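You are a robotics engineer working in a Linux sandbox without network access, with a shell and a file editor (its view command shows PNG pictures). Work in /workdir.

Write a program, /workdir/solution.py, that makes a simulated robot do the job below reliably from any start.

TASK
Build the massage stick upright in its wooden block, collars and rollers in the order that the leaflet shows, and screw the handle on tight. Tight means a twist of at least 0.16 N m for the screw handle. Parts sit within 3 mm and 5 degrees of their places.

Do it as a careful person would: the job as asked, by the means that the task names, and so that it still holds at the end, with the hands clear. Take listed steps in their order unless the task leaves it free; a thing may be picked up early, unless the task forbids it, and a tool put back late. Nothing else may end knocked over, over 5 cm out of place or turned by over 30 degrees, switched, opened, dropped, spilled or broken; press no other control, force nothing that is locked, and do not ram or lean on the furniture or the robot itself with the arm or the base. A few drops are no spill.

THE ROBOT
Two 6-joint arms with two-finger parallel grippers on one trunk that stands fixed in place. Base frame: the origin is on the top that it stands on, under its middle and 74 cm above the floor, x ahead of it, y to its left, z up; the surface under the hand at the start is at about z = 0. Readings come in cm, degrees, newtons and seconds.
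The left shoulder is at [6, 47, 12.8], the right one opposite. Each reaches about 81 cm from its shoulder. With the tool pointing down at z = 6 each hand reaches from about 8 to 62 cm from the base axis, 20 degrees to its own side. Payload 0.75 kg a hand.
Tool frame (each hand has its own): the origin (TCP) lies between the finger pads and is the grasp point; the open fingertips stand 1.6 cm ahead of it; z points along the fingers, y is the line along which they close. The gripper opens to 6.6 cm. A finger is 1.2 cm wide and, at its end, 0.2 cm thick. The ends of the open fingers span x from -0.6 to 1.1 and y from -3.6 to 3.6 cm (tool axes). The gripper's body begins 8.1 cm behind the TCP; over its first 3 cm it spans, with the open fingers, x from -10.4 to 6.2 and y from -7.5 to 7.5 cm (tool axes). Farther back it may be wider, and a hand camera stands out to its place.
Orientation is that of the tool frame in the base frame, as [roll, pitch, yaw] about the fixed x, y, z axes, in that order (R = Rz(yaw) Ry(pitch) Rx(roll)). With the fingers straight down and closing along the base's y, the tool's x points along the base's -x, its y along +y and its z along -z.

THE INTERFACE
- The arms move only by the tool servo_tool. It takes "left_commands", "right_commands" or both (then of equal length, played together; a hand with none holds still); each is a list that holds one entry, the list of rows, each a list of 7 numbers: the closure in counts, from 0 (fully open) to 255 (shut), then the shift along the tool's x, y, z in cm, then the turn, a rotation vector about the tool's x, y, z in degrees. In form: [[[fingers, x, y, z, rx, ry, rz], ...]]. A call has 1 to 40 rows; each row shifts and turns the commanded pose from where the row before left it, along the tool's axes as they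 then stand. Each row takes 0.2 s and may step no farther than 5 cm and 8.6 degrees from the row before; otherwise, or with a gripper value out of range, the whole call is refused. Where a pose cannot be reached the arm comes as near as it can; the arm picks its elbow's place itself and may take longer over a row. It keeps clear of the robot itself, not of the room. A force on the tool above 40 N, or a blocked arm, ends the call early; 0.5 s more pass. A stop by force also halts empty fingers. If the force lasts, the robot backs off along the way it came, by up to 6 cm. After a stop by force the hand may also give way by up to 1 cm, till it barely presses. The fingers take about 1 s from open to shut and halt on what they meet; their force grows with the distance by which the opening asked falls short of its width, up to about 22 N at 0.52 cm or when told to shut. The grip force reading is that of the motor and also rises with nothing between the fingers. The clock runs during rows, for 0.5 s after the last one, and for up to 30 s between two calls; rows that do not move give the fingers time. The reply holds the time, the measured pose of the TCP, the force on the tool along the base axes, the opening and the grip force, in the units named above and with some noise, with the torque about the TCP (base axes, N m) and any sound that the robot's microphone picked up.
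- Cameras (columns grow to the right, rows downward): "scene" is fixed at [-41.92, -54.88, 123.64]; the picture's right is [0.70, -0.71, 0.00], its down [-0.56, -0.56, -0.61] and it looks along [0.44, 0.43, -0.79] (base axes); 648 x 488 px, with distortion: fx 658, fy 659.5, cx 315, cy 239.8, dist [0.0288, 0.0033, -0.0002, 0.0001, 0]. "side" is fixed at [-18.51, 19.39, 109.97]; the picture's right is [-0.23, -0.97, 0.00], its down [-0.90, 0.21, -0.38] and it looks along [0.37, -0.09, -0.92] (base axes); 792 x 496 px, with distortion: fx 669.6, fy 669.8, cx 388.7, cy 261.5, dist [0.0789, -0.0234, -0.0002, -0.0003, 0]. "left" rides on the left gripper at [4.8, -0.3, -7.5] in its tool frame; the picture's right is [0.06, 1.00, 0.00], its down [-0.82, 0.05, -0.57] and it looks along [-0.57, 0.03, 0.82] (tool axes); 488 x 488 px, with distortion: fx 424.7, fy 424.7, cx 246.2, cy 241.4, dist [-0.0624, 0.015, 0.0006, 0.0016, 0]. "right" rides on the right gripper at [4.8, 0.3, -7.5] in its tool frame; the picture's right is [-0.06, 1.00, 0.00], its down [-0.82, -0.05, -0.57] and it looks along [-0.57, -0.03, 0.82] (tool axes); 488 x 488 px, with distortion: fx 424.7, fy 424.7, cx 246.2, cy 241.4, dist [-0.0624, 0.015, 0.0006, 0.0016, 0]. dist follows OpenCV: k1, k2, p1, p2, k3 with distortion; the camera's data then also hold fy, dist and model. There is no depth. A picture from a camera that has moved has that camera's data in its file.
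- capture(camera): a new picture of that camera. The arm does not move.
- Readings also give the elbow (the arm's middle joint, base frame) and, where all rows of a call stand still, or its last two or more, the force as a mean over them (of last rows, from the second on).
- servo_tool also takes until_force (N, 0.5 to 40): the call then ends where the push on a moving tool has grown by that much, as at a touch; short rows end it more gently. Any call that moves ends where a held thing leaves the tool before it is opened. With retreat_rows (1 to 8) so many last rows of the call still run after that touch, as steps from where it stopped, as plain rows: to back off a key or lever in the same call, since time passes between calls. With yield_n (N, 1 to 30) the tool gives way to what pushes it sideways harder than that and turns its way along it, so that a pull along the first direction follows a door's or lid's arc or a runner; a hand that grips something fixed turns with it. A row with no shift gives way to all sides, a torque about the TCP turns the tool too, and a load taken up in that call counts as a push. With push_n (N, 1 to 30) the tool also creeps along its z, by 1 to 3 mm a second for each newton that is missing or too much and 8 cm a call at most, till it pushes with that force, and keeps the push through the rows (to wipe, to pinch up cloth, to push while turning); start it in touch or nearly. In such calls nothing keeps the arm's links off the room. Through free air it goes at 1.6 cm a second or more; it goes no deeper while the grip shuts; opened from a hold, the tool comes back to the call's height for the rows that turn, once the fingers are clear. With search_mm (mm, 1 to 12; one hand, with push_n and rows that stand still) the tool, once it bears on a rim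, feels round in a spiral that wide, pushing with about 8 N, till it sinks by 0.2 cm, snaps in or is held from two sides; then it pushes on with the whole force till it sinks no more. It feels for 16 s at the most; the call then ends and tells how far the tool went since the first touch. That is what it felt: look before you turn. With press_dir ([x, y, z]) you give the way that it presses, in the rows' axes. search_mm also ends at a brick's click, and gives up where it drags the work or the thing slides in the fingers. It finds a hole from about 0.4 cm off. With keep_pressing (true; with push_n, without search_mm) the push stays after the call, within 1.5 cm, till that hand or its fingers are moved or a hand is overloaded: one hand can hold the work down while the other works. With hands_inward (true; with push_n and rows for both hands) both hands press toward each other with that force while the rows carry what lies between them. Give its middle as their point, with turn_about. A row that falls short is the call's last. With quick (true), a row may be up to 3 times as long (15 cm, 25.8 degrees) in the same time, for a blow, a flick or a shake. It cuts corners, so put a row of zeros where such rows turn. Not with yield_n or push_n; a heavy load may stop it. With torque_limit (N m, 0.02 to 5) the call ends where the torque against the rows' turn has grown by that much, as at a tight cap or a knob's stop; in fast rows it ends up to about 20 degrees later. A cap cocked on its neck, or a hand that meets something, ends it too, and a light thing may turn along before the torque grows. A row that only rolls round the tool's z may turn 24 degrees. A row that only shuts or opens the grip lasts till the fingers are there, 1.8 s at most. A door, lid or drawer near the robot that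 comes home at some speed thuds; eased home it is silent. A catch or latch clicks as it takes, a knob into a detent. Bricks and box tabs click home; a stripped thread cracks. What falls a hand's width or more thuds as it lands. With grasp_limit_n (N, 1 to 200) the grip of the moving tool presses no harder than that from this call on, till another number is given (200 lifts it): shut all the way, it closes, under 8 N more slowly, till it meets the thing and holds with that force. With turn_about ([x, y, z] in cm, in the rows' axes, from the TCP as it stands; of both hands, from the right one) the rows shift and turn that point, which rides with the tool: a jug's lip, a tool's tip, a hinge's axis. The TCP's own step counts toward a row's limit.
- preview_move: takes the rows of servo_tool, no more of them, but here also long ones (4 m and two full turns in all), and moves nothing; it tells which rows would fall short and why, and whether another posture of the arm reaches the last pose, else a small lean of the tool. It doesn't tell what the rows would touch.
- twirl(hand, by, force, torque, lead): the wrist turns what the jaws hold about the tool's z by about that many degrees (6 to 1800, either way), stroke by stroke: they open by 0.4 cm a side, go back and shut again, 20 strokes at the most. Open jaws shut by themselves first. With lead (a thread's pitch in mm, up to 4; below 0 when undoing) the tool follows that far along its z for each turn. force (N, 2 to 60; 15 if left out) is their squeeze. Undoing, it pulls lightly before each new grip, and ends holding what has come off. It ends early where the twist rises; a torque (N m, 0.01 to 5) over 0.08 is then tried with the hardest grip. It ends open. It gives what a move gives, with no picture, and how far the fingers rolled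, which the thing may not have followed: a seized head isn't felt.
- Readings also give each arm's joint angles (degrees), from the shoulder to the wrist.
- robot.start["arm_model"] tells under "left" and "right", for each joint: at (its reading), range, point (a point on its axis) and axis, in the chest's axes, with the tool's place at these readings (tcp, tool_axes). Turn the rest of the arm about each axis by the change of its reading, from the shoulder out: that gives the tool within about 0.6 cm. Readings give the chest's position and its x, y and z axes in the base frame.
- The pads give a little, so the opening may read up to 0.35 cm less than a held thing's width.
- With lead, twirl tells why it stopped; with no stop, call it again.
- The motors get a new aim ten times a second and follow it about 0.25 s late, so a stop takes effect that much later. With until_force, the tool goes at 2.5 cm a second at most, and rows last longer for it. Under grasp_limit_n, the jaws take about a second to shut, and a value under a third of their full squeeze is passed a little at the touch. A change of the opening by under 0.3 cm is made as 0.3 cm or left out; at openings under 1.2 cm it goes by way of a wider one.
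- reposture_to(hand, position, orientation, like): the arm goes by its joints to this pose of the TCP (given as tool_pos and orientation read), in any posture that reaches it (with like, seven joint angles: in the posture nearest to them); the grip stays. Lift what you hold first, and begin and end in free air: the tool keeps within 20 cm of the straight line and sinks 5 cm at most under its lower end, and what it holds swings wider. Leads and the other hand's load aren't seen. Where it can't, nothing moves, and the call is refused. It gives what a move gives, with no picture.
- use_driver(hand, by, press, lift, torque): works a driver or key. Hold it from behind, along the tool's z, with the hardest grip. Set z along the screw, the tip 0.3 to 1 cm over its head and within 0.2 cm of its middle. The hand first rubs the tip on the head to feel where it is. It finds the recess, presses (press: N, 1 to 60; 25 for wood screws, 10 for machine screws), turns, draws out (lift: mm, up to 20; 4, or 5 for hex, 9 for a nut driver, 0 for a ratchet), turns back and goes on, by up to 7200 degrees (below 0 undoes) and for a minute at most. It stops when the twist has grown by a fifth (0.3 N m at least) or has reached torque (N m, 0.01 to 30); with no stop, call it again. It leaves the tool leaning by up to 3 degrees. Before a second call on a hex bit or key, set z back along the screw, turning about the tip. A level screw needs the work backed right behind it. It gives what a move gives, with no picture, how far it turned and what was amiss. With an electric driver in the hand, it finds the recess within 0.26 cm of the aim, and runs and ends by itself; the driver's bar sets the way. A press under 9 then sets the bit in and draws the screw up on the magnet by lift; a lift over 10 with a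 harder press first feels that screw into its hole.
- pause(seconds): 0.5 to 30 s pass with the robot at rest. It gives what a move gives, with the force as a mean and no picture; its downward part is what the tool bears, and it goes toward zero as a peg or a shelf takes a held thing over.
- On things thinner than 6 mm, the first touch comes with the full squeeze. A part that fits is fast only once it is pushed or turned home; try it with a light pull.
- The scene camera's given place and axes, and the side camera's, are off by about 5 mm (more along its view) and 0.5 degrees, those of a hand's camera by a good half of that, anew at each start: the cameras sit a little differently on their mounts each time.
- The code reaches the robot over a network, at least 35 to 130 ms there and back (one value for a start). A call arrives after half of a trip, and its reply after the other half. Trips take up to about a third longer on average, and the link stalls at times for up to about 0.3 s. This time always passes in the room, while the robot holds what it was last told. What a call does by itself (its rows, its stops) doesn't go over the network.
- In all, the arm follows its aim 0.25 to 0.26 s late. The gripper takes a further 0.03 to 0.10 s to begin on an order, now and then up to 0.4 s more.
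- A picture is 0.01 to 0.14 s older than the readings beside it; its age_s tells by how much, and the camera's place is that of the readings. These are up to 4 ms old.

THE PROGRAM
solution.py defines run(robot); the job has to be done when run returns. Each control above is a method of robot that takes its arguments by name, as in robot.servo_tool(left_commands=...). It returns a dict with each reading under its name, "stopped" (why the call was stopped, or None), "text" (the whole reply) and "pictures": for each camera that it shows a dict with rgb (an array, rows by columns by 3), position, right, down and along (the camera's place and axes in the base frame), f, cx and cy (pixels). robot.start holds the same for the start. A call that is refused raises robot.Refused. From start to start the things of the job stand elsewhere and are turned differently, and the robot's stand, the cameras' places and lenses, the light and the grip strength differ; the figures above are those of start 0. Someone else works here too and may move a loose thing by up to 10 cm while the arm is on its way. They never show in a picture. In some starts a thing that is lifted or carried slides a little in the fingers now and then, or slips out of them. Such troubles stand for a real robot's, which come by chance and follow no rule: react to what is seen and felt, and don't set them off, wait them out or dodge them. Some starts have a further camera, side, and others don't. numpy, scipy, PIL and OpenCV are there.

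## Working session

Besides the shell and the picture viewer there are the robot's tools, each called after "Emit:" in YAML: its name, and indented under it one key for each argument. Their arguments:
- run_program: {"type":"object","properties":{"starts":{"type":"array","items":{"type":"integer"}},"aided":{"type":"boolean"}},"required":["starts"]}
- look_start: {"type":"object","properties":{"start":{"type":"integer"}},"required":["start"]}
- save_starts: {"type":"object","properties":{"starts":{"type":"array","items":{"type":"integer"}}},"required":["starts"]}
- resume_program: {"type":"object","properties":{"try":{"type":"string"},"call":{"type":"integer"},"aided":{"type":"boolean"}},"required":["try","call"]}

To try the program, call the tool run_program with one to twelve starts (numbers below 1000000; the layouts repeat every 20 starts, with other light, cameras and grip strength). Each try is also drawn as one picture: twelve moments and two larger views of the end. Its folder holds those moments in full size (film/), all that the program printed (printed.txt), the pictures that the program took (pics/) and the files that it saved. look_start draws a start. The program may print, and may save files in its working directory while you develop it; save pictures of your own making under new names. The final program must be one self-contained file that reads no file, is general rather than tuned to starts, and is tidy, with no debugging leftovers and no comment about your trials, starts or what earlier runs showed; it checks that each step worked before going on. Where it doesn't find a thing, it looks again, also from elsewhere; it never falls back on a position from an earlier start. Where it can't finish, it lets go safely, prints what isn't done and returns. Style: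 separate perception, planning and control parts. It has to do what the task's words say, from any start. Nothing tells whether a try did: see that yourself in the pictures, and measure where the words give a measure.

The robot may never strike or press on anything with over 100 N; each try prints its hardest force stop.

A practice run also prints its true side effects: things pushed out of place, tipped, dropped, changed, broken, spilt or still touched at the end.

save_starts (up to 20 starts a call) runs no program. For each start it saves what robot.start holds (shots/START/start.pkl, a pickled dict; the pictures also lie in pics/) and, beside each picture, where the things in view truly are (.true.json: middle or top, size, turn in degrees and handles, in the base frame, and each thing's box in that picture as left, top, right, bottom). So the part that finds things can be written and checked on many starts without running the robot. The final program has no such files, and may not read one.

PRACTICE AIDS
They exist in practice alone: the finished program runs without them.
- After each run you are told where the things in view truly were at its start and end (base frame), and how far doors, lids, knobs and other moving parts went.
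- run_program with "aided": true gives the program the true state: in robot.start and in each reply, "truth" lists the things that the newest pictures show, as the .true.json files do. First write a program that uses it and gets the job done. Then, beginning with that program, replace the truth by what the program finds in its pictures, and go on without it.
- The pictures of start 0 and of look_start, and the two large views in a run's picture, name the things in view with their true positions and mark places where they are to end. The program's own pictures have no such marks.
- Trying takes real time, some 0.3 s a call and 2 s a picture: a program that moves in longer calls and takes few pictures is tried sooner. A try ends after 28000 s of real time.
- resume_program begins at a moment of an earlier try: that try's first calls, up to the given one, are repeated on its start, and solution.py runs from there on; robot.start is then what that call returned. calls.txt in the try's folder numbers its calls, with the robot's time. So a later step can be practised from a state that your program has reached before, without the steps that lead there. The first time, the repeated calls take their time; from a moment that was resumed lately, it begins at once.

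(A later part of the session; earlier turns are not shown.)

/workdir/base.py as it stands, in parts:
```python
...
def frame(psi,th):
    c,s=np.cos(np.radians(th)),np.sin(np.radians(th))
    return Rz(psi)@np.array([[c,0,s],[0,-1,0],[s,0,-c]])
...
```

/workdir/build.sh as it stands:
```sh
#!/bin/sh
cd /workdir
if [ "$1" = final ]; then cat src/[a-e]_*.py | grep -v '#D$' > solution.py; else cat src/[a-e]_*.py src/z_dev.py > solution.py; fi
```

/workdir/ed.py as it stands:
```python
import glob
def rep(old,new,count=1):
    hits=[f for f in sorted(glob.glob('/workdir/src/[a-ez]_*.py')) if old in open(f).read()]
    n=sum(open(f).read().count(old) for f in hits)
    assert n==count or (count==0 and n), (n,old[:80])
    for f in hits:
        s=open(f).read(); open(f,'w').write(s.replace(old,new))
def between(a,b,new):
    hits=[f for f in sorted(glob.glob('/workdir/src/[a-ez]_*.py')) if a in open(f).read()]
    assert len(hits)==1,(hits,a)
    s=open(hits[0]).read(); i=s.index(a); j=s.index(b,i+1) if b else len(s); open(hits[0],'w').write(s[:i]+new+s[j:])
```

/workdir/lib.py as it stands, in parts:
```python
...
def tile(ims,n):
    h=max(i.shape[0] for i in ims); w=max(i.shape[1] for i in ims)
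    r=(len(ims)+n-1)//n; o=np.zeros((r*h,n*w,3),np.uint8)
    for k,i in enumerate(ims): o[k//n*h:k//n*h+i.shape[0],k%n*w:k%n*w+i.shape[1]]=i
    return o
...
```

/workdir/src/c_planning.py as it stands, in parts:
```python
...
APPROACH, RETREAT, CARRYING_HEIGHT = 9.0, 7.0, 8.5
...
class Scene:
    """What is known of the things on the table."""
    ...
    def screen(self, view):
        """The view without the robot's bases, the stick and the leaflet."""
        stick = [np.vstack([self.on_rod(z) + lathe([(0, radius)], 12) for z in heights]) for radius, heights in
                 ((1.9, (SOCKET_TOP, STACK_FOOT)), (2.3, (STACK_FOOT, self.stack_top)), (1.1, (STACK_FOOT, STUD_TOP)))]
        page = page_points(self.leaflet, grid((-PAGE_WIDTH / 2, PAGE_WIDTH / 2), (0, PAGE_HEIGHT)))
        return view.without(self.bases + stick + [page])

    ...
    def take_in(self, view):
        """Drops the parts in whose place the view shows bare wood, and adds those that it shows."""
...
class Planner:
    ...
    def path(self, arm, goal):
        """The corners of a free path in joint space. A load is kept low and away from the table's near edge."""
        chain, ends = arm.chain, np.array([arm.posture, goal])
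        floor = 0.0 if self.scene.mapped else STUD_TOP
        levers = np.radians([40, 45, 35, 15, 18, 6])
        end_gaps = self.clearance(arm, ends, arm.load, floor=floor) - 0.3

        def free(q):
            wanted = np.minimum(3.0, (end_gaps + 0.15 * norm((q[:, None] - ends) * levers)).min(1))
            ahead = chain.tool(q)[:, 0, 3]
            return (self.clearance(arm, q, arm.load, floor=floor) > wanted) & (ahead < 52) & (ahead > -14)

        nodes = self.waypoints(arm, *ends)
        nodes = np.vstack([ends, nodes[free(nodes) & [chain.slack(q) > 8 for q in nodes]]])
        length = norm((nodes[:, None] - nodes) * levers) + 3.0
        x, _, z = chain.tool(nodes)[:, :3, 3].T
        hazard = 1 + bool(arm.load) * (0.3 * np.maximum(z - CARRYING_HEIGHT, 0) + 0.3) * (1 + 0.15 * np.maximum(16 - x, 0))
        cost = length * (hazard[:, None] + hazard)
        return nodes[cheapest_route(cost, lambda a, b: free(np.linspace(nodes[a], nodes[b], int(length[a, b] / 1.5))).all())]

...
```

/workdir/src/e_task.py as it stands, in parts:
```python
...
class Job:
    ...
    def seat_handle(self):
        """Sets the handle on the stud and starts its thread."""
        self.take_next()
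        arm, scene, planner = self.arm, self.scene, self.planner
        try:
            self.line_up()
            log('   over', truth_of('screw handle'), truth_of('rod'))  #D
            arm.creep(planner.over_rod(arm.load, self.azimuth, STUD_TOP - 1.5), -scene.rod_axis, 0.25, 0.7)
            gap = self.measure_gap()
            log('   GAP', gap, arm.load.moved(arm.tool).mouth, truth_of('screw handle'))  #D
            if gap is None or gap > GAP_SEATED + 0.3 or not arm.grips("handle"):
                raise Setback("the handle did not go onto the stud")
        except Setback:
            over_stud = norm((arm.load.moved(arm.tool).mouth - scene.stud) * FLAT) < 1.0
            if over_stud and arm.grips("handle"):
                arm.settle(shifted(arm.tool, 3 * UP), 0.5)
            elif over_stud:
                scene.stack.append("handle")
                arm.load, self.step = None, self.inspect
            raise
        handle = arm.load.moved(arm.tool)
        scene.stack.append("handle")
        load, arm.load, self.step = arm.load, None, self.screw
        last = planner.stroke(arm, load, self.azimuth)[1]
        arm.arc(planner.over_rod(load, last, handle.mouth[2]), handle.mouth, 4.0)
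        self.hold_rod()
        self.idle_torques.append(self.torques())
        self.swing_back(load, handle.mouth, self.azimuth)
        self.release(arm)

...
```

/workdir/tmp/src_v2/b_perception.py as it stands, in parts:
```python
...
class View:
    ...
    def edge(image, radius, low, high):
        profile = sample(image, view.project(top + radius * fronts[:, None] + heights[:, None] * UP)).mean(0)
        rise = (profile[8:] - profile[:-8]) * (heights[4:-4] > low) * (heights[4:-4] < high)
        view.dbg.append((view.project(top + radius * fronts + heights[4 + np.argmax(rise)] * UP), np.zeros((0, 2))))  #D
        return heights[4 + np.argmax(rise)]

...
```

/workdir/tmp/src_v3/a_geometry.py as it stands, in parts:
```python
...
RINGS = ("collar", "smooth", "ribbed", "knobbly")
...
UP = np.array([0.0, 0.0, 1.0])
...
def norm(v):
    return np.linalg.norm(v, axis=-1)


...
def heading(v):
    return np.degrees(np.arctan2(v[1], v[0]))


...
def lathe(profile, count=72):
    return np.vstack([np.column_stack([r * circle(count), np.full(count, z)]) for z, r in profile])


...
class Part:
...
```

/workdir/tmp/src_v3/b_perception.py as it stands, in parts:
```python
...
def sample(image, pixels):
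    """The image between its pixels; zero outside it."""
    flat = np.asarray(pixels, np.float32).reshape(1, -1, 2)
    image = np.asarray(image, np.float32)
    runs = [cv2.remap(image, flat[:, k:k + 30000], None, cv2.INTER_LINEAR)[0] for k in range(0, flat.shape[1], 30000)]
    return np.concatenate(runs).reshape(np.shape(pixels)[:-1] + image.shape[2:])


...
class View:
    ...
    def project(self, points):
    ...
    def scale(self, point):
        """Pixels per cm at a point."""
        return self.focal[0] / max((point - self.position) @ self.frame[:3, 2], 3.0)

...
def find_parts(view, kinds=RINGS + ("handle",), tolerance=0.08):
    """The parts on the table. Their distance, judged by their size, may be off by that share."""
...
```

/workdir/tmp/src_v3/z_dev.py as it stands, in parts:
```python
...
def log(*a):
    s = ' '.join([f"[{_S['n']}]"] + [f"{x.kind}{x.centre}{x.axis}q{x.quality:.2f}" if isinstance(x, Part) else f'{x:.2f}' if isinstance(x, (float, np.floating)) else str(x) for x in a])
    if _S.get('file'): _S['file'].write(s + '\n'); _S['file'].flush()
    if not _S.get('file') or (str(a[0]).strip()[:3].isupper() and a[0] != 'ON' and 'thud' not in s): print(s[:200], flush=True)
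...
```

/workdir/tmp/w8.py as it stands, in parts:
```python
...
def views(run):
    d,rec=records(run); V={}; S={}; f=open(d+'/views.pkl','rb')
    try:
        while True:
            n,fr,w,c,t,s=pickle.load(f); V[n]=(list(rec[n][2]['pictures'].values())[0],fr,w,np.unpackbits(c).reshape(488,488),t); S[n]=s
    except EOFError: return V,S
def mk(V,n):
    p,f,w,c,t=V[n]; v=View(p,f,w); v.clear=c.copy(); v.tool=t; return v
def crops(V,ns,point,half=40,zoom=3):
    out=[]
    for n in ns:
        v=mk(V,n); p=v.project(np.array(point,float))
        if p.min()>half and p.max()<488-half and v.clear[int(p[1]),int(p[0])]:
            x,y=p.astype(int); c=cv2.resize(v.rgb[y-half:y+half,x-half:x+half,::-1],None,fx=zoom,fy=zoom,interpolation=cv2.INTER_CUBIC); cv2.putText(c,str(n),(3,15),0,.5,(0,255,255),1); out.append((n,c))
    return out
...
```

View /workdir/tmp/a.png

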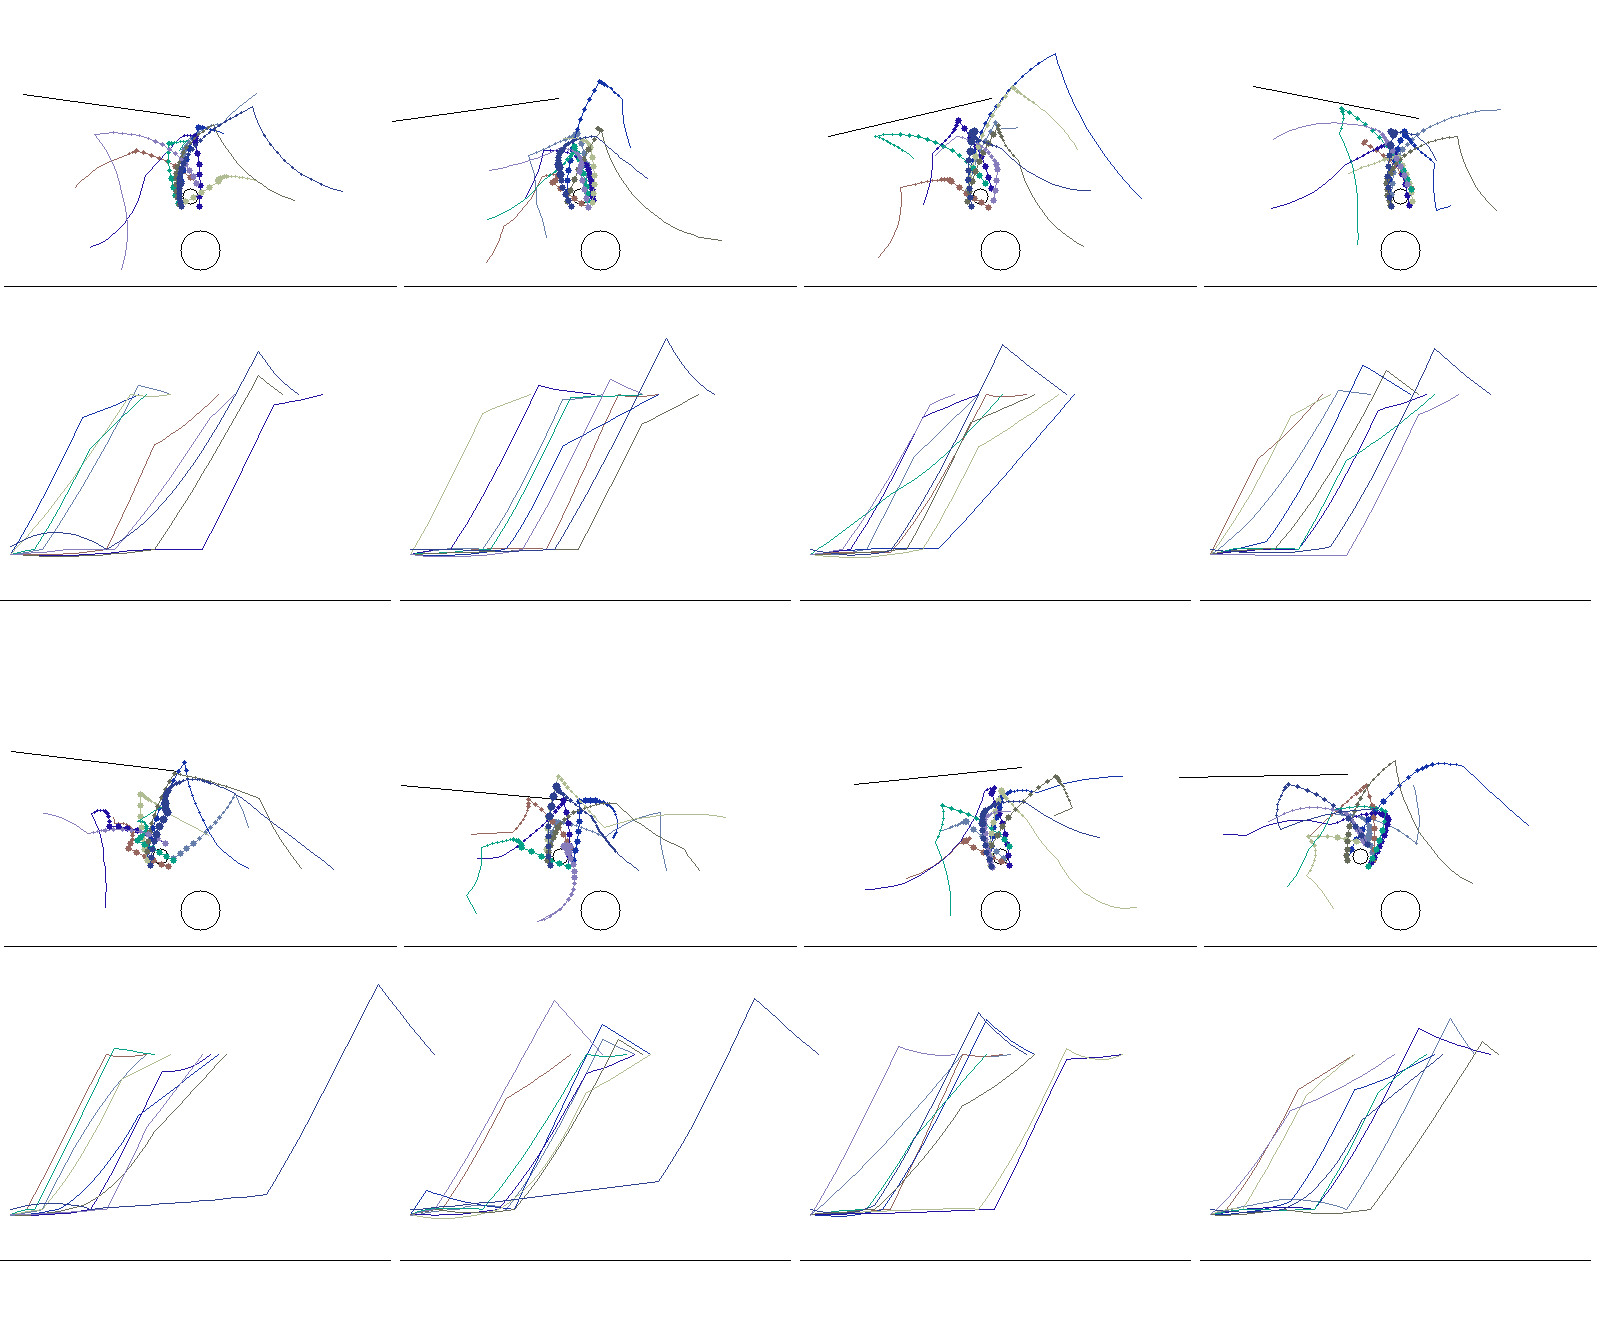

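```bash
cd /workdir && python - <<'EOF'
import sys; sys.path.insert(0,'.')
from ed import *
rep('''        hazard = 1 + bool(arm.load) * (0.3 * np.maximum(z - CARRYING_HEIGHT, 0) + 0.3) * (1 + 0.15 * np.maximum(16 - x, 0))
''','''        hazard = 1 + 0.045 * bool(arm.load) * np.maximum(z - CARRYING_HEIGHT, 1) * np.maximum(np.abs(x - 21), 6)
''')
rep("A load is kept low and away from the table's near edge.","A load is kept low and over the middle of the table.")
EOF
./build.sh; cat tmp/w8.py; for r in 1001 1005 1006; do echo == $r; grep -E "DROPPED|LAID|SETBACK|\] ON|fetch" runs/018_start$r/log.txt | cut -c1-260; done
```

```text
import sys,pickle; sys.path.insert(0,'/workdir')
from replay import *
from lib import *
G=fresh(); globals().update({k:v for k,v in G.items() if not k.startswith('__') and k not in('run',)})
def views(run):
    d,rec=records(run); V={}; S={}; f=open(d+'/views.pkl','rb')
    try:
        while True:
            n,fr,w,c,t,s=pickle.load(f); V[n]=(list(rec[n][2]['pictures'].values())[0],fr,w,np.unpackbits(c).reshape(488,488),t); S[n]=s
    except EOFError: return V,S
def mk(V,n):
    p,f,w,c,t=V[n]; v=View(p,f,w); v.clear=c.copy(); v.tool=t; return v
def crops(V,ns,point,half=40,zoom=3):
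    out=[]
    for n in ns:
        v=mk(V,n); p=v.project(np.array(point,float))
        if p.min()>half and p.max()<488-half and v.clear[int(p[1]),int(p[0])]:
            x,y=p.astype(int); c=cv2.resize(v.rgb[y-half:y+half,x-half:x+half,::-1],None,fx=zoom,fy=zoom,interpolation=cv2.INTER_CUBIC); cv2.putText(c,str(n),(3,15),0,.5,(0,255,255),1); out.append((n,c))
    return out
if __name__=='__main__':
    V,S=views('018_start1005'); a=crops(V,[n for n in V if 151<n<230],(32.6,-25.7,2.1))[:6]
    V,S=views('018_start1006'); a+=crops(V,[n for n in V if 64<n<170],(27.3,15.2,2.1))[:6]
    cv2.imwrite('tmp/a.png',tile([c for _,c in a],6))
== 1001
[46]   fetch left knobbly[-3.15 29.08  1.2 ][0. 0. 1.]q1.00 7.05
[61] DROPPED knobbly [ 2.38  6.79 31.6 ] [([-129.9, 24.5, -71.9], -171.0, 90), ([2.3, -31.0, 1.2], 158.0, 0)]
== 1005
[48]   fetch left knobbly[23.02 20.86  1.2 ][0. 0. 1.]q1.00 7.12
[63] DROPPED knobbly [22.89  7.26 21.81] [([8.2, 28.3, 1.2], -172.0, 180), ([10.3, -25.9, 1.2], 109.0, 0)]
[67]   fetch left knobbly[ 8.5  28.41  1.2 ][0. 0. 1.]q1.00 7.17
[84] LAID knobbly [([28.7, -1.8, 2.1], 171.0, 90), ([10.3, -25.9, 1.2], 109.0, 0)]
[86]   fetch left knobbly[28.86 -2.22  2.05][-0.17 -0.98  0.  ]q1.00 6.76
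[130] ON knobbly
[130]   fetch left smooth[26.4   7.56  1.2 ][0. 0. 1.]q0.92 6.33
[134] SETBACK the smooth is no longer where it was
[134]   fetch left smooth[30.68 16.34  1.2 ][0. 0. 1.]q0.70 6.76
[150] DROPPED smooth [17.99  8.14 33.06] [([9.9, -12.3, 1.2], 179.0, 0), ([32.6, -25.7, 2.1], -76.0, 90)]
[224]   fetch right smooth[  9.62 -12.3    1.2 ][0. 0. 1.]q1.00 6.33
[241] LAID smooth [([33.1, -5.9, 1.2], 150.0, 180), ([32.9, -26.8, 2.1], -76.0, 90)]
[243]   fetch right smooth[33.03 -6.45  1.2 ][0. 0. 1.]q1.00 6.17
[277] ON smooth
[277]   fetch left ribbed[ 1.51 24.36  1.2 ][0. 0. 1.]q1.00 6.66
[294] DROPPED ribbed [ 1.35 11.22 32.07] [([-13.0, -80.5, -71.9], -72.0, 90), ([18.1, -1.8, 1.2], 77.0, 0)]
== 1006
[46]   fetch left knobbly[19.45 32.37  1.2 ][0. 0. 1.]q1.00 6.42
[63] DROPPED knobbly [23.15 14.1  29.3 ] [([27.3, 15.2, 2.1], -93.0, 55), ([9.5, -25.3, 1.2], 11.0, 0)]
[173]   fetch right knobbly[  9.3 -25.1   1.2][0. 0. 1.]q1.00 6.16
[191] LAID knobbly [([27.3, 15.2, 2.1], -93.0, 55), ([29.1, -3.0, 2.9], 71.0, 78)]
[251]   fetch right knobbly[32.12 -6.31  1.2 ][0. 0. 1.]q1.00 6.23
[283] ON knobbly
[283]   fetch left smooth[-0.82 31.33  1.2 ][0. 0. 1.]q1.00 6.55
[298] DROPPED smooth [-4.15 19.41 24.75] [([17.7, -3.4, 1.2], -2.0, 0), ([-36.0, 18.4, -72.8], -171.0, 0)]
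```

```bash
cd /workdir && python tmp/w8.py
```

```text
(no output)
```

View /workdir/tmp/a.png

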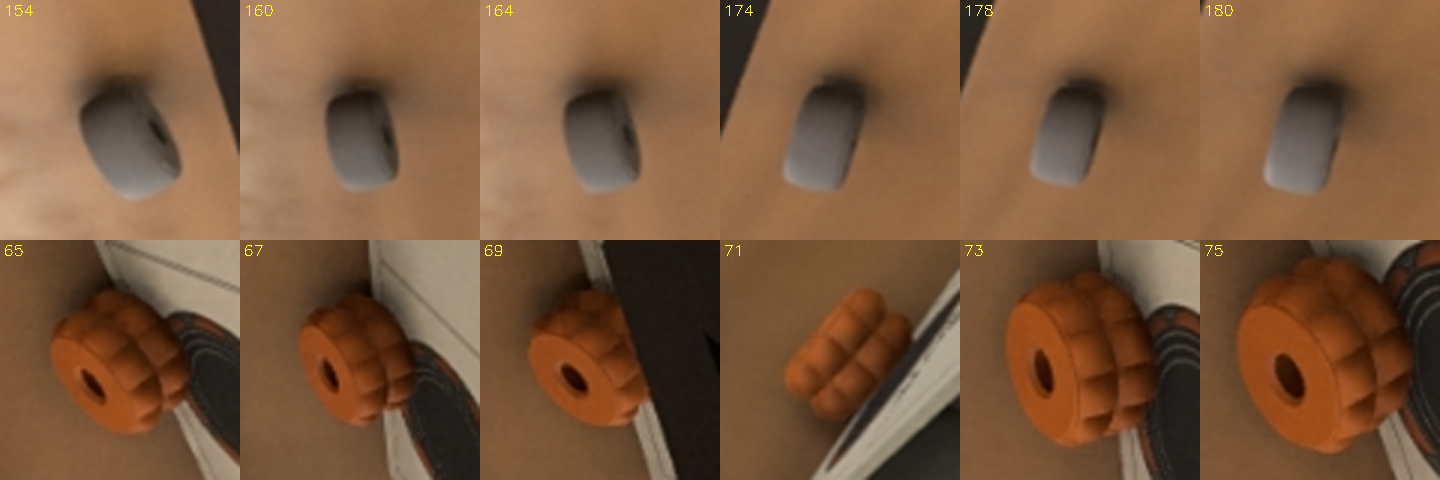

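```bash
cd /workdir && cat > tmp/x1.py <<'EOF'
import sys; sys.path.insert(0,'tmp')
from w8 import *
V,S=views('018_start1005'); ns=[n for n,_ in crops(V,[n for n in V if 151<n<230],(32.6,-25.7,2.1))]; print(ns)
out=[]
for n in ns[::2][:8]:
    v=mk(V,n); x,y=v.project(np.array((32.6,-25.7,2.1))).astype(int); h=40
    r,g,b=cv2.split(v.tint); red,blue=np.log(r/g),np.log(b/g); plain=1.6*blue-1.2*red
    for im in (v.rgb[:,:,::-1],np.dstack([v.masks['pale'],v.masks['dark'],v.masks['orange']])*255,np.dstack([v.cool*300+60]*3),np.dstack([plain*150+50]*3)):
        out.append(cv2.resize(np.clip(im[y-h:y+h,x-h:x+h],0,255).astype(np.uint8),None,fx=2.5,fy=2.5))
    print(n,[(p.kind,p.centre.round(1),p.axis.round(1),round(p.quality,2)) for p in find_parts(v) if norm(p.centre-(32.6,-25.7,2.1))<6])
cv2.imwrite('tmp/a.png',tile(out,8))
EOF
python tmp/x1.py
```

```text
[154, 160, 164, 174, 178, 180, 224]
154 []
164 []
178 []
224 [('smooth', array([ 33. , -27.2,   2. ]), array([-0.9, -0.4,  0. ]), 0.99), ('smooth', array([ 32. , -27.3,   2.7]), array([-1. , -0.1,  0. ]), 0.9)]
```

View /workdir/tmp/a.png

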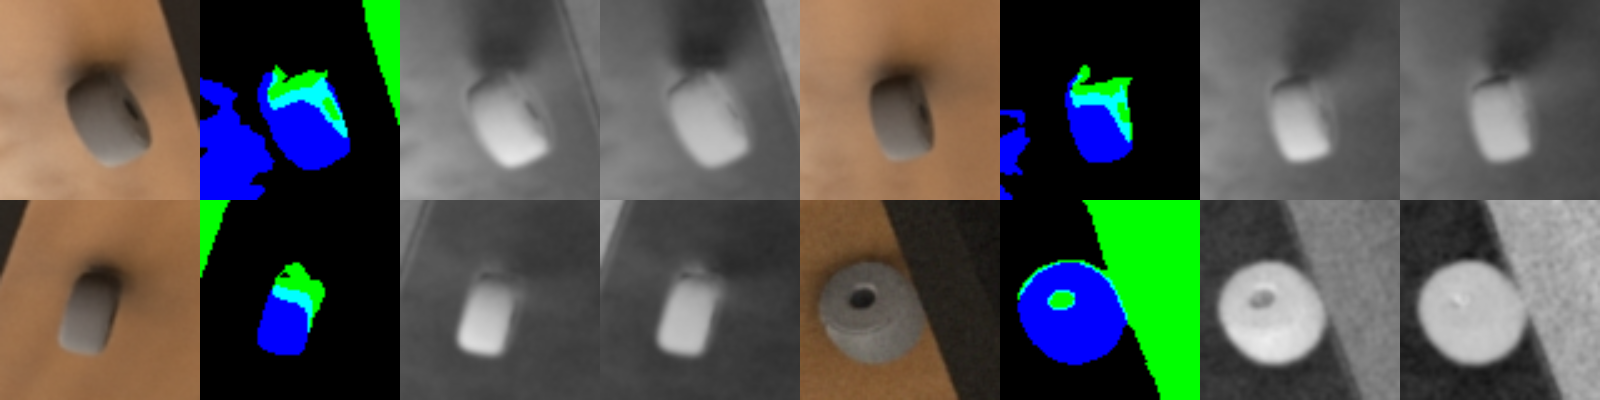

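```bash
cd /workdir && for d in runs/016* runs/017* runs/018*; do f=$d/log.txt; [ -f $f ] || f=$d/printed.txt; echo "$d ON=$(grep -c '\] ON' $f) picks=$(grep -c ' grip ' $f) left=$(grep -c 'left the tool' $f) moved=$(grep -c 'no longer' $f)"; done; grep -B6 -A6 'left the tool' runs/017_start29/log.txt | cut -c1-220 | head -60
```

```text
runs/016_start20 ON=0 picks=0 left=0 moved=0
runs/016_start21 ON=0 picks=0 left=0 moved=0
runs/016_start22 ON=0 picks=0 left=0 moved=0
runs/016_start24 ON=0 picks=0 left=0 moved=0
runs/016_start25 ON=0 picks=0 left=0 moved=0
runs/016_start27 ON=0 picks=0 left=0 moved=0
runs/016_start28 ON=0 picks=0 left=0 moved=0
runs/016_start29 ON=0 picks=0 left=0 moved=0
runs/016_start30 ON=0 picks=0 left=0 moved=0
runs/016_start31 ON=0 picks=0 left=0 moved=0
runs/016_start33 ON=0 picks=0 left=0 moved=0
runs/016_start36 ON=0 picks=0 left=0 moved=0
runs/017_start20 ON=3 picks=4 left=0 moved=0
runs/017_start21 ON=3 picks=4 left=0 moved=0
runs/017_start22 ON=8 picks=10 left=0 moved=0
runs/017_start24 ON=1 picks=2 left=0 moved=0
runs/017_start25 ON=2 picks=3 left=1 moved=0
runs/017_start27 ON=1 picks=3 left=1 moved=0
runs/017_start29 ON=7 picks=9 left=1 moved=0
runs/017_start30 ON=8 picks=9 left=0 moved=1
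runs/017_start31 ON=3 picks=4 left=0 moved=0
runs/017_start33 ON=3 picks=4 left=0 moved=0
runs/017_start36 ON=8 picks=10 left=0 moved=0
runs/017_start37 ON=2 picks=2 left=0 moved=0
runs/018_start1000 ON=0 picks=7 left=0 moved=0
runs/018_start1001 ON=0 picks=1 left=0 moved=0
runs/018_start1005 ON=2 picks=7 left=0 moved=1
runs/018_start1006 ON=1 picks=4 left=0 moved=0
runs/018_start1017 ON=0 picks=2 left=0 moved=0
[299]       creep [ 0.02  0.08 -0.03] 2.58 lag 0.01 [ 0.7 -0.2  1.5]
[300]       creep [-0.06  0.01  0.02] 1.85 lag 0 [1.4 0.9 2.4]
[301]       creep [-0.05  0.05 -0.  ] 1.11 lag 0 [ 1.3 -0.4  2.4]
[302]       creep [ 0.01  0.03 -0.01] 0.48 lag 0.07 [0.3 0.  1.5]
[303]       creep [-0.01  0.03 -0.01] -0.02 lag 0.09 [0.3 0.7 2.1]
[304]     grip 2.88
[306] STOPPED stopped in row 22 (left hand): the held thing left the tool; the commanded pose is now the measured one
[306] TEXT heard: thud
[308] calib 78 size [1.55 0.85 1.66 0.23] xy med/90 [0.03 0.07] range% 0.60
[308]     [-0.37  0.23 -0.19  1.65  2.05 -2.81 -0.    0.   -0.01  0.03 -0.08 -0.    0.09  0.26 -0.34 -0.13 -0.   -0.31]
[308]     [-0.8   0.88 -0.34  2.8   2.22  1.82 -0.    0.02  0.07  0.28  0.35 -0.   -0.09  0.12 -0.   -0.18  0.04  0.12]
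[309]     travel left [ 9.84 24.58 37.74] [-81. -16.  76.   0. 105.   3.] miss [ 0.18 -0.25 -0.25]
[310]     on stack 0.00 [0. 0. 0.] 0.19
```

```bash
cd /workdir && for s in 25 27; do grep -B3 -A22 'left the tool' runs/017_start$s/log.txt | cut -c1-200; echo; done; grep -A60 'left the tool' runs/017_start29/log.txt | cut -c1-200 | tail -50; for s in 22 36; do grep -E "SETBACK|fetch|\] ON" runs/017_start$s/log.txt | cut -c1-150; done
```

```text
[126]       creep [ 0.03  0.08 -0.04] 0.10 lag 0.09 [0.1 0.9 1.1]
[127]       creep [ 0.07 -0.04 -0.  ] -0.14 lag 0 [-1.4  1.6  2. ]
[128]     grip 3.96
[130] STOPPED stopped in row 9 (left hand): the held thing left the tool; the commanded pose is now the measured one
[130] TEXT heard: thud
[132] calib 65 size [0.92 0.38 0.79 0.88] xy med/90 [0.04 0.08] range% 0.65
[132]     [-1.82  0.5  -0.24  2.25 -1.75 -3.27 -0.    0.02  0.09  0.02  0.01  0.   -0.02 -0.1  -0.11 -0.1   0.15 -0.09]
[132]     [-1.83  0.66 -0.33  2.2   2.89  1.55 -0.    0.    0.06  0.24  0.08 -0.    0.1  -0.25 -0.28 -0.25  0.07  0.17]
[133]     travel left [ 1.9  19.21 26.63] [-108.   -8.   92.   14.   90.  -65.] miss [ 0.3   0.06 -0.1 ]
[134]     on stack 0.00 [ 0.  0. -0.] 0.00
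[135]     travel left [-0.56 14.68 26.63] [-110.    5.   80.   15.   95.  -87.] miss [-0.27 -0.52  0.11]
[136]     on stack 0.00 [ 0.  0. -0.] 0.01
[137]     travel left [ 5.76 22.61 26.63] [-98. -18. 100.   9.  86. -36.] miss [ 0.22  0.38 -0.18]
[138]     on stack 0.00 [ 0.  0. -0.] 0.00
[139]     travel right [ 24.29 -36.44  35.69] [ 30. -22.  85.  -0. 100.   0.] miss [0.1  0.13 0.05]
[140]     travel left [29. 32. 36.] [-46. -21.  89.  18.  81. 150.] miss [-0.02 -0.03  0.66]
[142]     travel left [21. 26. 36.] [-96. -16.  99.  61. 100.  93.] miss [ 0.16 -0.25 -0.52]
[144]     travel left [21. 14. 36.] [-92. -11.  98.  61.  67. 105.] miss [-0.12 -0.11  0.45]
[146] TEXT left hand out of reach, approached as far as the arm can: row 10 (row 10: joint 6 at its end (1 is at the shoulder); short by 0.4 cm and 3.0 degrees)
[146]     travel left [17. 10. 36.] [-75.   4.  65.   2.  86. 175.] miss [-0.33 -0.25  0.11]
[149]     travel left [25.  2. 36.] [ -52.   18.   58.  -42.   75. -122.] miss [0.23 0.04 0.17]
[151] TEXT left hand out of reach, approached as far as the arm can: row 8 (row 8: joint 5 at its end (1 is at the shoulder); short by 0.6 cm and 2.0 degrees)
[151]     travel left [29. 12. 36.] [-47.  37.  18. -25. 127. -93.] miss [ 0.31  0.87 -0.  ]
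[153]     travel left [12.  6. 36.] [ -68.   12.   59.  -30.   90. -124.] miss [-0.32 -0.07  0.61]
[155]     travel left [12. 26. 36.] [-49.  -9.  79. -32. 117. -83.] miss [ 0.03 -0.12 -0.03]
[157]     travel left [15. 18. 36.] [-69.  11.  54.  -8. 123. -43.] miss [ 0.28 -0.27 -0.08]

[58]       creep [-0.03  0.23  0.07] 0.24 lag 0 [-0.3 -1.4  1.1]
[59]       creep [ 0.09 -0.11  0.01] 0.02 lag 0.06 [ 0.6 -0.4  2.2]
[60]     grip 2.86
[62] STOPPED stopped in row 5 (right hand): the held thing left the tool; the commanded pose is now the measured one
[64] calib 43 size [-0.9  -1.49  0.94  0.91] xy med/90 [0.04 0.11] range% 0.36
[64]     [-1.35  0.88  0.19  3.13  1.6   4.52  0.    0.02  0.06  0.15  0.25 -0.    0.04  0.19 -0.04  0.08  0.03  0.04]
[64]     [ 0.28  0.56  0.39 -1.13  2.25 -0.45  0.    0.01  0.06  0.09  0.04 -0.   -0.07 -0.34 -0.21 -0.08 -0.02  0.07]
[65]     travel right [20.63 -2.58 22.47] [ 67.  27.  60.  12.  85. -61.] miss [-0.1   0.2  -0.83]
[66]     on stack 0.00 [-0.  0.  0.] 0.00
[67]     travel right [15.85 -4.55 22.47] [ 74.  17.  73.   7.  77. -34.] miss [ 0.09 -0.3   0.66]
[68]     on stack 0.00 [0. 0. 0.] 0.00
[69]     travel right [10.68 -4.77 22.47] [84. 14. 77. -0. 74. -3.] miss [ 0.11 -0.03  0.01]
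[70]     on stack 0.00 [0. 0. 0.] 0.00
[71]     travel right [ 24.28 -36.45  35.69] [ 30. -22.  85.  -0. 100.   0.] miss [-0.25  0.42 -0.15]
[72]     travel left [29. 32. 36.] [-46. -21.  89.  18.  81. 150.] miss [ 0.13 -0.09  0.38]
[74]     travel left [21. 26. 36.] [-96. -16.  99.  61. 100.  93.] miss [-0.24 -0.   -0.31]
[76]     travel left [21. 14. 36.] [-92. -11.  98.  61.  67. 105.] miss [0.15 0.12 0.27]
[78]     travel left [17. 10. 36.] [-75.   4.  65.   2.  86. 175.] miss [ 0.12 -0.14  0.14]
[81]     travel left [25.  2. 36.] [ -52.   18.   58.  -42.   75. -122.] miss [ 0.03 -0.03 -0.11]
[83]     travel left [29. 12. 36.] [-47.  37.  18. -25. 127. -93.] miss [-0.08  0.32  0.1 ]
[85]     travel left [12.  6. 36.] [ -68.   12.   59.  -30.   90. -124.] miss [-0.31 -0.    0.71]
[87]     travel left [12. 26. 36.] [-49.  -9.  79. -32. 117. -83.] miss [ 0.08 -0.14 -0.14]
[89]     travel left [15. 18. 36.] [-69.  11.  54.  -8. 123. -43.] miss [ 0.3  -0.23 -0.25]
[91]     travel left [24.28 36.44 35.68] [-30. -22.  85.  -0. 100.   0.] miss [-0.03  0.02 -0.1 ]
[92]     travel right [ 29. -32.  36.] [  46.  -21.   89.  -18.   81. -150.] miss [0.33 0.07 0.02]
[94]     travel right [ 21. -26.  36.] [ 96. -16.  99. -61. 100. -93.] miss [0.12 0.16 0.23]

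[315]     travel right [ 24.28 -36.44  35.66] [ 30. -22.  85.  -0. 100.   0.] miss [-0.18  0.06 -0.01]
[317]     travel left [29. 32. 36.] [-46. -21.  89.  18.  81. 150.] miss [ 0.25 -0.19  0.34]
[319]     travel left [21. 26. 36.] [-96. -16.  99.  61. 100.  93.] miss [-0.04  0.03 -0.35]
[321]     travel left [21. 14. 36.] [-92. -11.  98.  61.  67. 105.] miss [-0.01 -0.16  0.27]
[323] TEXT left hand out of reach, approached as far as the arm can: row 10 (row 10: joint 6 at its end (1 is at the shoulder); short by 0.4 cm and 2.0 degrees)
[323]     travel left [17. 10. 36.] [-75.   4.  65.   2.  86. 175.] miss [-0.16 -0.1   0.38]
[326]     travel left [25.  2. 36.] [ -52.   18.   58.  -42.   75. -122.] miss [-0.07  0.1   0.  ]
[328]     travel left [29. 12. 36.] [-47.  37.  17. -25. 127. -93.] miss [-0.35  0.82 -0.24]
[330]     travel left [12.  6. 36.] [ -68.   12.   59.  -30.   90. -124.] miss [-0.01 -0.72  0.7 ]
[332]     travel left [12. 26. 36.] [-49.  -9.  79. -32. 117. -83.] miss [ 0.28 -0.15 -0.29]
[334]     travel left [15. 18. 36.] [-69.  11.  54.  -8. 123. -43.] miss [ 0.29 -0.28  0.07]
[336]     travel left [24.29 36.44 35.66] [-30. -22.  85.   0. 100.  -0.] miss [-0.    0.21 -0.13]
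[337]     travel right [ 29. -32.  36.] [  46.  -21.   89.  -18.   81. -150.] miss [ 0.17  0.12 -0.1 ]
[339]     travel right [ 21. -26.  36.] [ 96. -16.  99. -61. 100. -93.] miss [0.04 0.   0.14]
[341]     travel right [ 21. -14.  36.] [  92.  -11.   98.  -61.   67. -105.] miss [0.03 0.3  0.66]
[343]     travel right [ 17. -10.  36.] [  75.    4.   65.   -2.   86. -175.] miss [-0.13 -0.14 -0.11]
[346]     travel right [25. -2. 36.] [ 52.  18.  58.  42.  75. 122.] miss [ 0.12 -0.05  0.18]
[348]     travel right [ 29. -12.  36.] [ 47.  37.  17.  25. 127.  93.] miss [-0.06 -0.18 -0.24]
[350]     travel right [12. -6. 36.] [ 68.  12.  59.  30.  90. 124.] miss [-0.33 -0.14  0.74]
[352]     travel right [ 12. -26.  36.] [ 49.  -9.  79.  32. 117.  83.] miss [ 0.02  0.1  -0.15]
[354]     travel right [ 15. -18.  36.] [ 69.  11.  54.   8. 123.  43.] miss [0.42 0.25 0.25]
[355] leaflet [ 36.85  28.8  172.3 ] 0.91 0.92
[355] foot 0.70 [ 23.  -28.2   7.4] [0.0, 0.0, 0.0, 0.0, 0.0, 0.0, 0.0, 0.0, 0.0, 0.0, 0.0, 0.0, 0.0, 0.0, 0.0, 0.0, 0.0, 0.0]
[355] SETBACK the block is not in sight
[355] calib 79 size [1.64 0.86 1.67 0.23] xy med/90 [0.03 0.07] range% 0.61
[355]     [-0.37  0.25 -0.19  1.65  2.05 -2.81  0.    0.   -0.01  0.04 -0.07 -0.    0.09  0.26 -0.34 -0.13 -0.01 -0.32]
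[355]     [-0.8   0.88 -0.34  2.8   2.22  1.82  0.    0.02  0.07  0.28  0.34 -0.   -0.09  0.12 -0.   -0.18  0.04  0.12]
[356]     travel left [ 9.84 24.58 37.73] [-81. -16.  76.   0. 105.   3.] miss [-0.15 -0.15  0.22]
[357]     on stack 0.00 [0. 0. 0.] 0.13
[358]     travel left [14.95 24.75 37.73] [-60. -12.  74. -10. 107.  39.] miss [0.22 0.03 0.01]
[359]     on stack 0.00 [0. 0. 0.] 0.26
[360]     travel left [ 5.09 22.68 37.73] [-100.  -12.   73.   10.  107.  -33.] miss [-0.13  0.1   0.06]
[361]     on stack 0.00 [ 2.24  1.52 -1.07] 0.00
[362]     travel right [ 24.28 -36.44  35.66] [ 30. -22.  85.  -0. 100.   0.] miss [-0.22 -0.13 -0.27]
[363]     travel left [24. 32. 36.] [-67. -22.  90.  32.  96. 120.] miss [ 0.17  0.19 -0.01]
[365]     travel left [16. 26. 36.] [-104.   -6.   91.   59.  119.   79.] miss [-0.   -0.35 -0.12]
[367]     travel left [16. 14. 36.] [-105.   -1.   89.   65.   92.   92.] miss [-0.14 -0.3   0.44]
[369]     travel left [12. 10. 36.] [-88.   4.  65.  14.  90. 149.] miss [ 0.07  0.13 -0.05]
[372]     travel left [20.  2. 36.] [ -63.    7.   72.  -27.   58. -144.] miss [-0.    0.1  -0.43]
[374]     travel left [24. 12. 36.] [ -53.   21.   43.  -21.  112. -108.] miss [0.07 0.17 0.31]
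[376]     travel left [ 7.  6. 36.] [ -79.    5.   68.  -19.   78. -147.] miss [-0.14  0.22  0.59]
[378]     travel left [ 7. 26. 36.] [ -59.  -19.   86.  -31.  107. -106.] miss [ 0.03 -0.27 -0.19]
[380]     travel left [10. 18. 36.] [-76.   6.  59. -10. 119. -67.] miss [ 0.16 -0.16  0.11]
[382]     travel left [24.29 36.44 35.66] [-30. -22.  85.   0. 100.  -0.] miss [-0.01  0.19 -0.04]
[383]     travel right [ 24. -32.  36.] [  67.  -22.   90.  -32.   96. -120.] miss [ 0.1  -0.04 -0.04]
[385]     travel right [ 16. -26.  36.] [104.  -6.  91. -59. 119. -79.] miss [ 0.05  0.03 -0.07]
[387]     travel right [ 16. -14.  36.] [105.  -1.  89. -65.  92. -92.] miss [-0.1   0.43  0.54]
[389]     travel right [ 12. -10.  36.] [  88.    4.   65.  -14.   90. -149.] miss [ 0.03 -0.21 -0.04]
[392]     travel right [20. -2. 36.] [ 63.   7.  72.  27.  58. 144.] miss [ 0.03 -0.05 -0.38]
[394]     travel right [ 24. -12.  36.] [ 53.  21.  43.  21. 112. 108.] miss [ 0.07 -0.06  0.27]
[48]   fetch left collar[29.47 -3.95  0.5 ][0. 0. 1.]q0.96 7.03
[86] ON collar
[86]   fetch left knobbly[-2.1  30.83  1.2 ][0. 0. 1.]q1.00 7.19
[119] ON knobbly
[119]   fetch left smooth[22.67 21.94  1.2 ][0. 0. 1.]q1.00 7.11
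[152] ON smooth
[152]   fetch left ribbed[11.72 18.96  1.2 ][0. 0. 1.]q1.00 7.10
[188] ON ribbed
[188]   fetch right ribbed[ 24.57 -19.88   1.2 ][0. 0. 1.]q1.00 7.20
[224] ON ribbed
[224]   fetch right smooth[ 12.19 -36.     1.2 ][0. 0. 1.]q0.83 5.87
[251] SETBACK the smooth did not go onto the rod
[266] SETBACK the smooth did not go onto the rod
[269] SETBACK the smooth does not sit well in the fingers
[281]   fetch right smooth[29.  -3.   1.2][0. 0. 1.]q1.00 7.15
[315] ON smooth
[315]   fetch right knobbly[  0.09 -21.36   1.2 ][0. 0. 1.]q1.00 7.15
[348] ON knobbly
[348]   fetch left collar[23.21 15.2   0.5 ][0. 0. 1.]q1.00 6.73
[378] ON collar
[378]   fetch right handle[ 13.85 -22.03   1.65][-0.68  0.73  0.  ]q0.98 6.75
[412] SETBACK the handle did not go onto the stud
[48]   fetch left collar[21.37 33.68  0.5 ][0. 0. 1.]q0.99 7.10
[84] ON collar
[84]   fetch left knobbly[17.68 22.07  1.2 ][0. 0. 1.]q1.00 6.82
[121] ON knobbly
[121]   fetch left smooth[ 5.   28.61  1.2 ][0. 0. 1.]q1.00 7.16
[156] ON smooth
[156]   fetch left ribbed[ 0.47 17.11  1.2 ][0. 0. 1.]q1.00 7.05
[190] ON ribbed
[190]   fetch left ribbed[18.18 44.14  1.2 ][0. 0. 1.]q0.88 5.90
[266] ON ribbed
[266]   fetch right smooth[ 19.8  -32.68   1.2 ][0. 0. 1.]q1.00 6.99
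[295] SETBACK the smooth did not go onto the rod
[321] ON smooth
[321]   fetch right knobbly[  5.73 -18.6    1.2 ][0. 0. 1.]q1.00 6.88
[359] ON knobbly
[359]   fetch right collar[29.84 -3.96  0.5 ][0. 0. 1.]q1.00 6.82
[372] SETBACK the fingers missed the collar
[372]   fetch right collar[29.84 -3.96  0.5 ][0. 0. 1.]q1.00 6.93
[405] ON collar
[405]   fetch left handle[25.41  5.93  1.65][ 0.66  0.75 -0.  ]q0.95 6.82
```

```bash
cd /workdir && cat > tmp/x2.py <<'EOF'
import sys,time; sys.path.insert(0,'tmp')
from w8 import *
def scene_of(s):
    sc=Scene([np.array([6,47,12.8]),np.array([6,-47,12.8])]); sc.stud=s['stud']; sc.foot=Part('foot',s['foot'],UP); sc.stack=s['stack']; sc.leaflet=s['leaflet']; sc.plate=s['plate']; return sc
def kind_of(t): return next((k for k in RINGS+('screw handle',) if k in t['name']),'').replace('screw ','')
if __name__=='__main__':
  FP=[];FN=[]; import collections; C=collections.Counter(); t0=time.time(); nv=0; E=[]
  for run in sys.argv[1:]:
    run,_,rng=run.partition(':'); lo,hi=map(int,(rng or '0-99999').split('-'))
    V,S=views(run)
    for n in V:
        s=S[n]
        if s['foot'] is None or not lo<=n<=hi: continue
        sc=scene_of(s); v=mk(V,n); sc.take_in(v); nv+=1
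        T=[t for t in s['truth'] if kind_of(t) and -1<t['centre'][2]<6]
        def crop(c,txt):
            x,y=v.project(np.array(c,float)).astype(int); h=int(max(30,v.scale(np.array(c))*4.5)); im=cv2.copyMakeBorder(v.rgb[:,:,::-1],300,300,300,300,0)[y+300-h:y+300+h,x+300-h:x+300+h]
            im=cv2.resize(im,(160,160)); cv2.putText(im,txt,(2,12),0,.38,(0,255,255),1); return im
        for p in sc.parts:
            m=[t for t in T if kind_of(t)==p.kind and norm(p.centre-t['centre'])<2]
            if not m: FP.append(crop(p.centre,f'{run[-2:]}:{n} {p.kind[:3]} q{p.quality:.2f} z{p.axis[2]:.1f}')); C['fp',p.kind]+=1
            elif p.kind!='handle':
                ti=min(m[0]['tilt'],180-m[0]['tilt']); e=np.degrees(np.arccos(abs(p.axis[2])))-ti
                if ti>5 or abs(e)>5: E.append((run[-2:],n,p.kind,ti,round(e),round((heading(p.axis)-m[0]['yaw'])%180),round(p.quality,2)))
        for t in T:
            c=np.array(t['centre']); k=kind_of(t)
            if sample(v.clear,v.project(c+lathe([(0,3 if k!='handle' else 6),(0,1)],12))).min()>.5 and (c-v.position)@v.frame[:3,2]>3 and norm(c-v.position)<55 and sample(sc.screen(v).clear,v.project(c[None]))[0]>.5:
                ok=any(p.kind==k and norm(p.centre-c)<2 for p in sc.parts); ti=min(t['tilt'],180-t['tilt']); cl='flat' if ti<6 else 'side' if ti>80 else 'lean'
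                C[k,cl,ok]+=1
                if not ok: FN.append(crop(c,f'{run[-2:]}:{n} {k[:3]} {ti} MISS'))
  print(sorted(C.items()),(time.time()-t0)/nv); print(E[:150]); k=len(FN)//40+1; cv2.imwrite('tmp/a.png',tile(FP[:30]+FN[::k],10))
EOF
python tmp/x2.py 018_start1005 018_start1006 018_start1001
```

```text
[(('collar', 'flat', False), 14), (('collar', 'flat', True), 57), (('fp', 'collar'), 14), (('fp', 'knobbly'), 12), (('handle', 'side', False), 1), (('handle', 'side', True), 12), (('knobbly', 'flat', True), 27), (('knobbly', 'lean', False), 15), (('knobbly', 'side', True), 3), (('ribbed', 'flat', True), 91), (('smooth', 'flat', False), 12), (('smooth', 'flat', True), 32), (('smooth', 'side', True), 1)] 0.2307520490086656
[('05', 86, 'knobbly', 90, 0, 89, 1.0), ('05', 89, 'knobbly', 90, 0, 89, 1.0), ('05', 92, 'knobbly', 90, -90, 9, 0.91), ('05', 224, 'smooth', 90, 0, 102, 0.99), ('05', 300, 'knobbly', 0, 90, 177, 1.0), ('05', 328, 'collar', 0, 90, 82, 1.0), ('05', 372, 'smooth', 90, 0, 91, 1.0), ('05', 374, 'smooth', 90, 0, 89, 1.0), ('05', 396, 'smooth', 90, 0, 88, 0.99), ('06', 93, 'collar', 0, 90, 24, 0.94), ('06', 197, 'collar', 0, 90, 68, 0.95), ('06', 219, 'collar', 0, 90, 34, 1.0), ('06', 251, 'knobbly', 55, -55, 93, 0.6)]
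```

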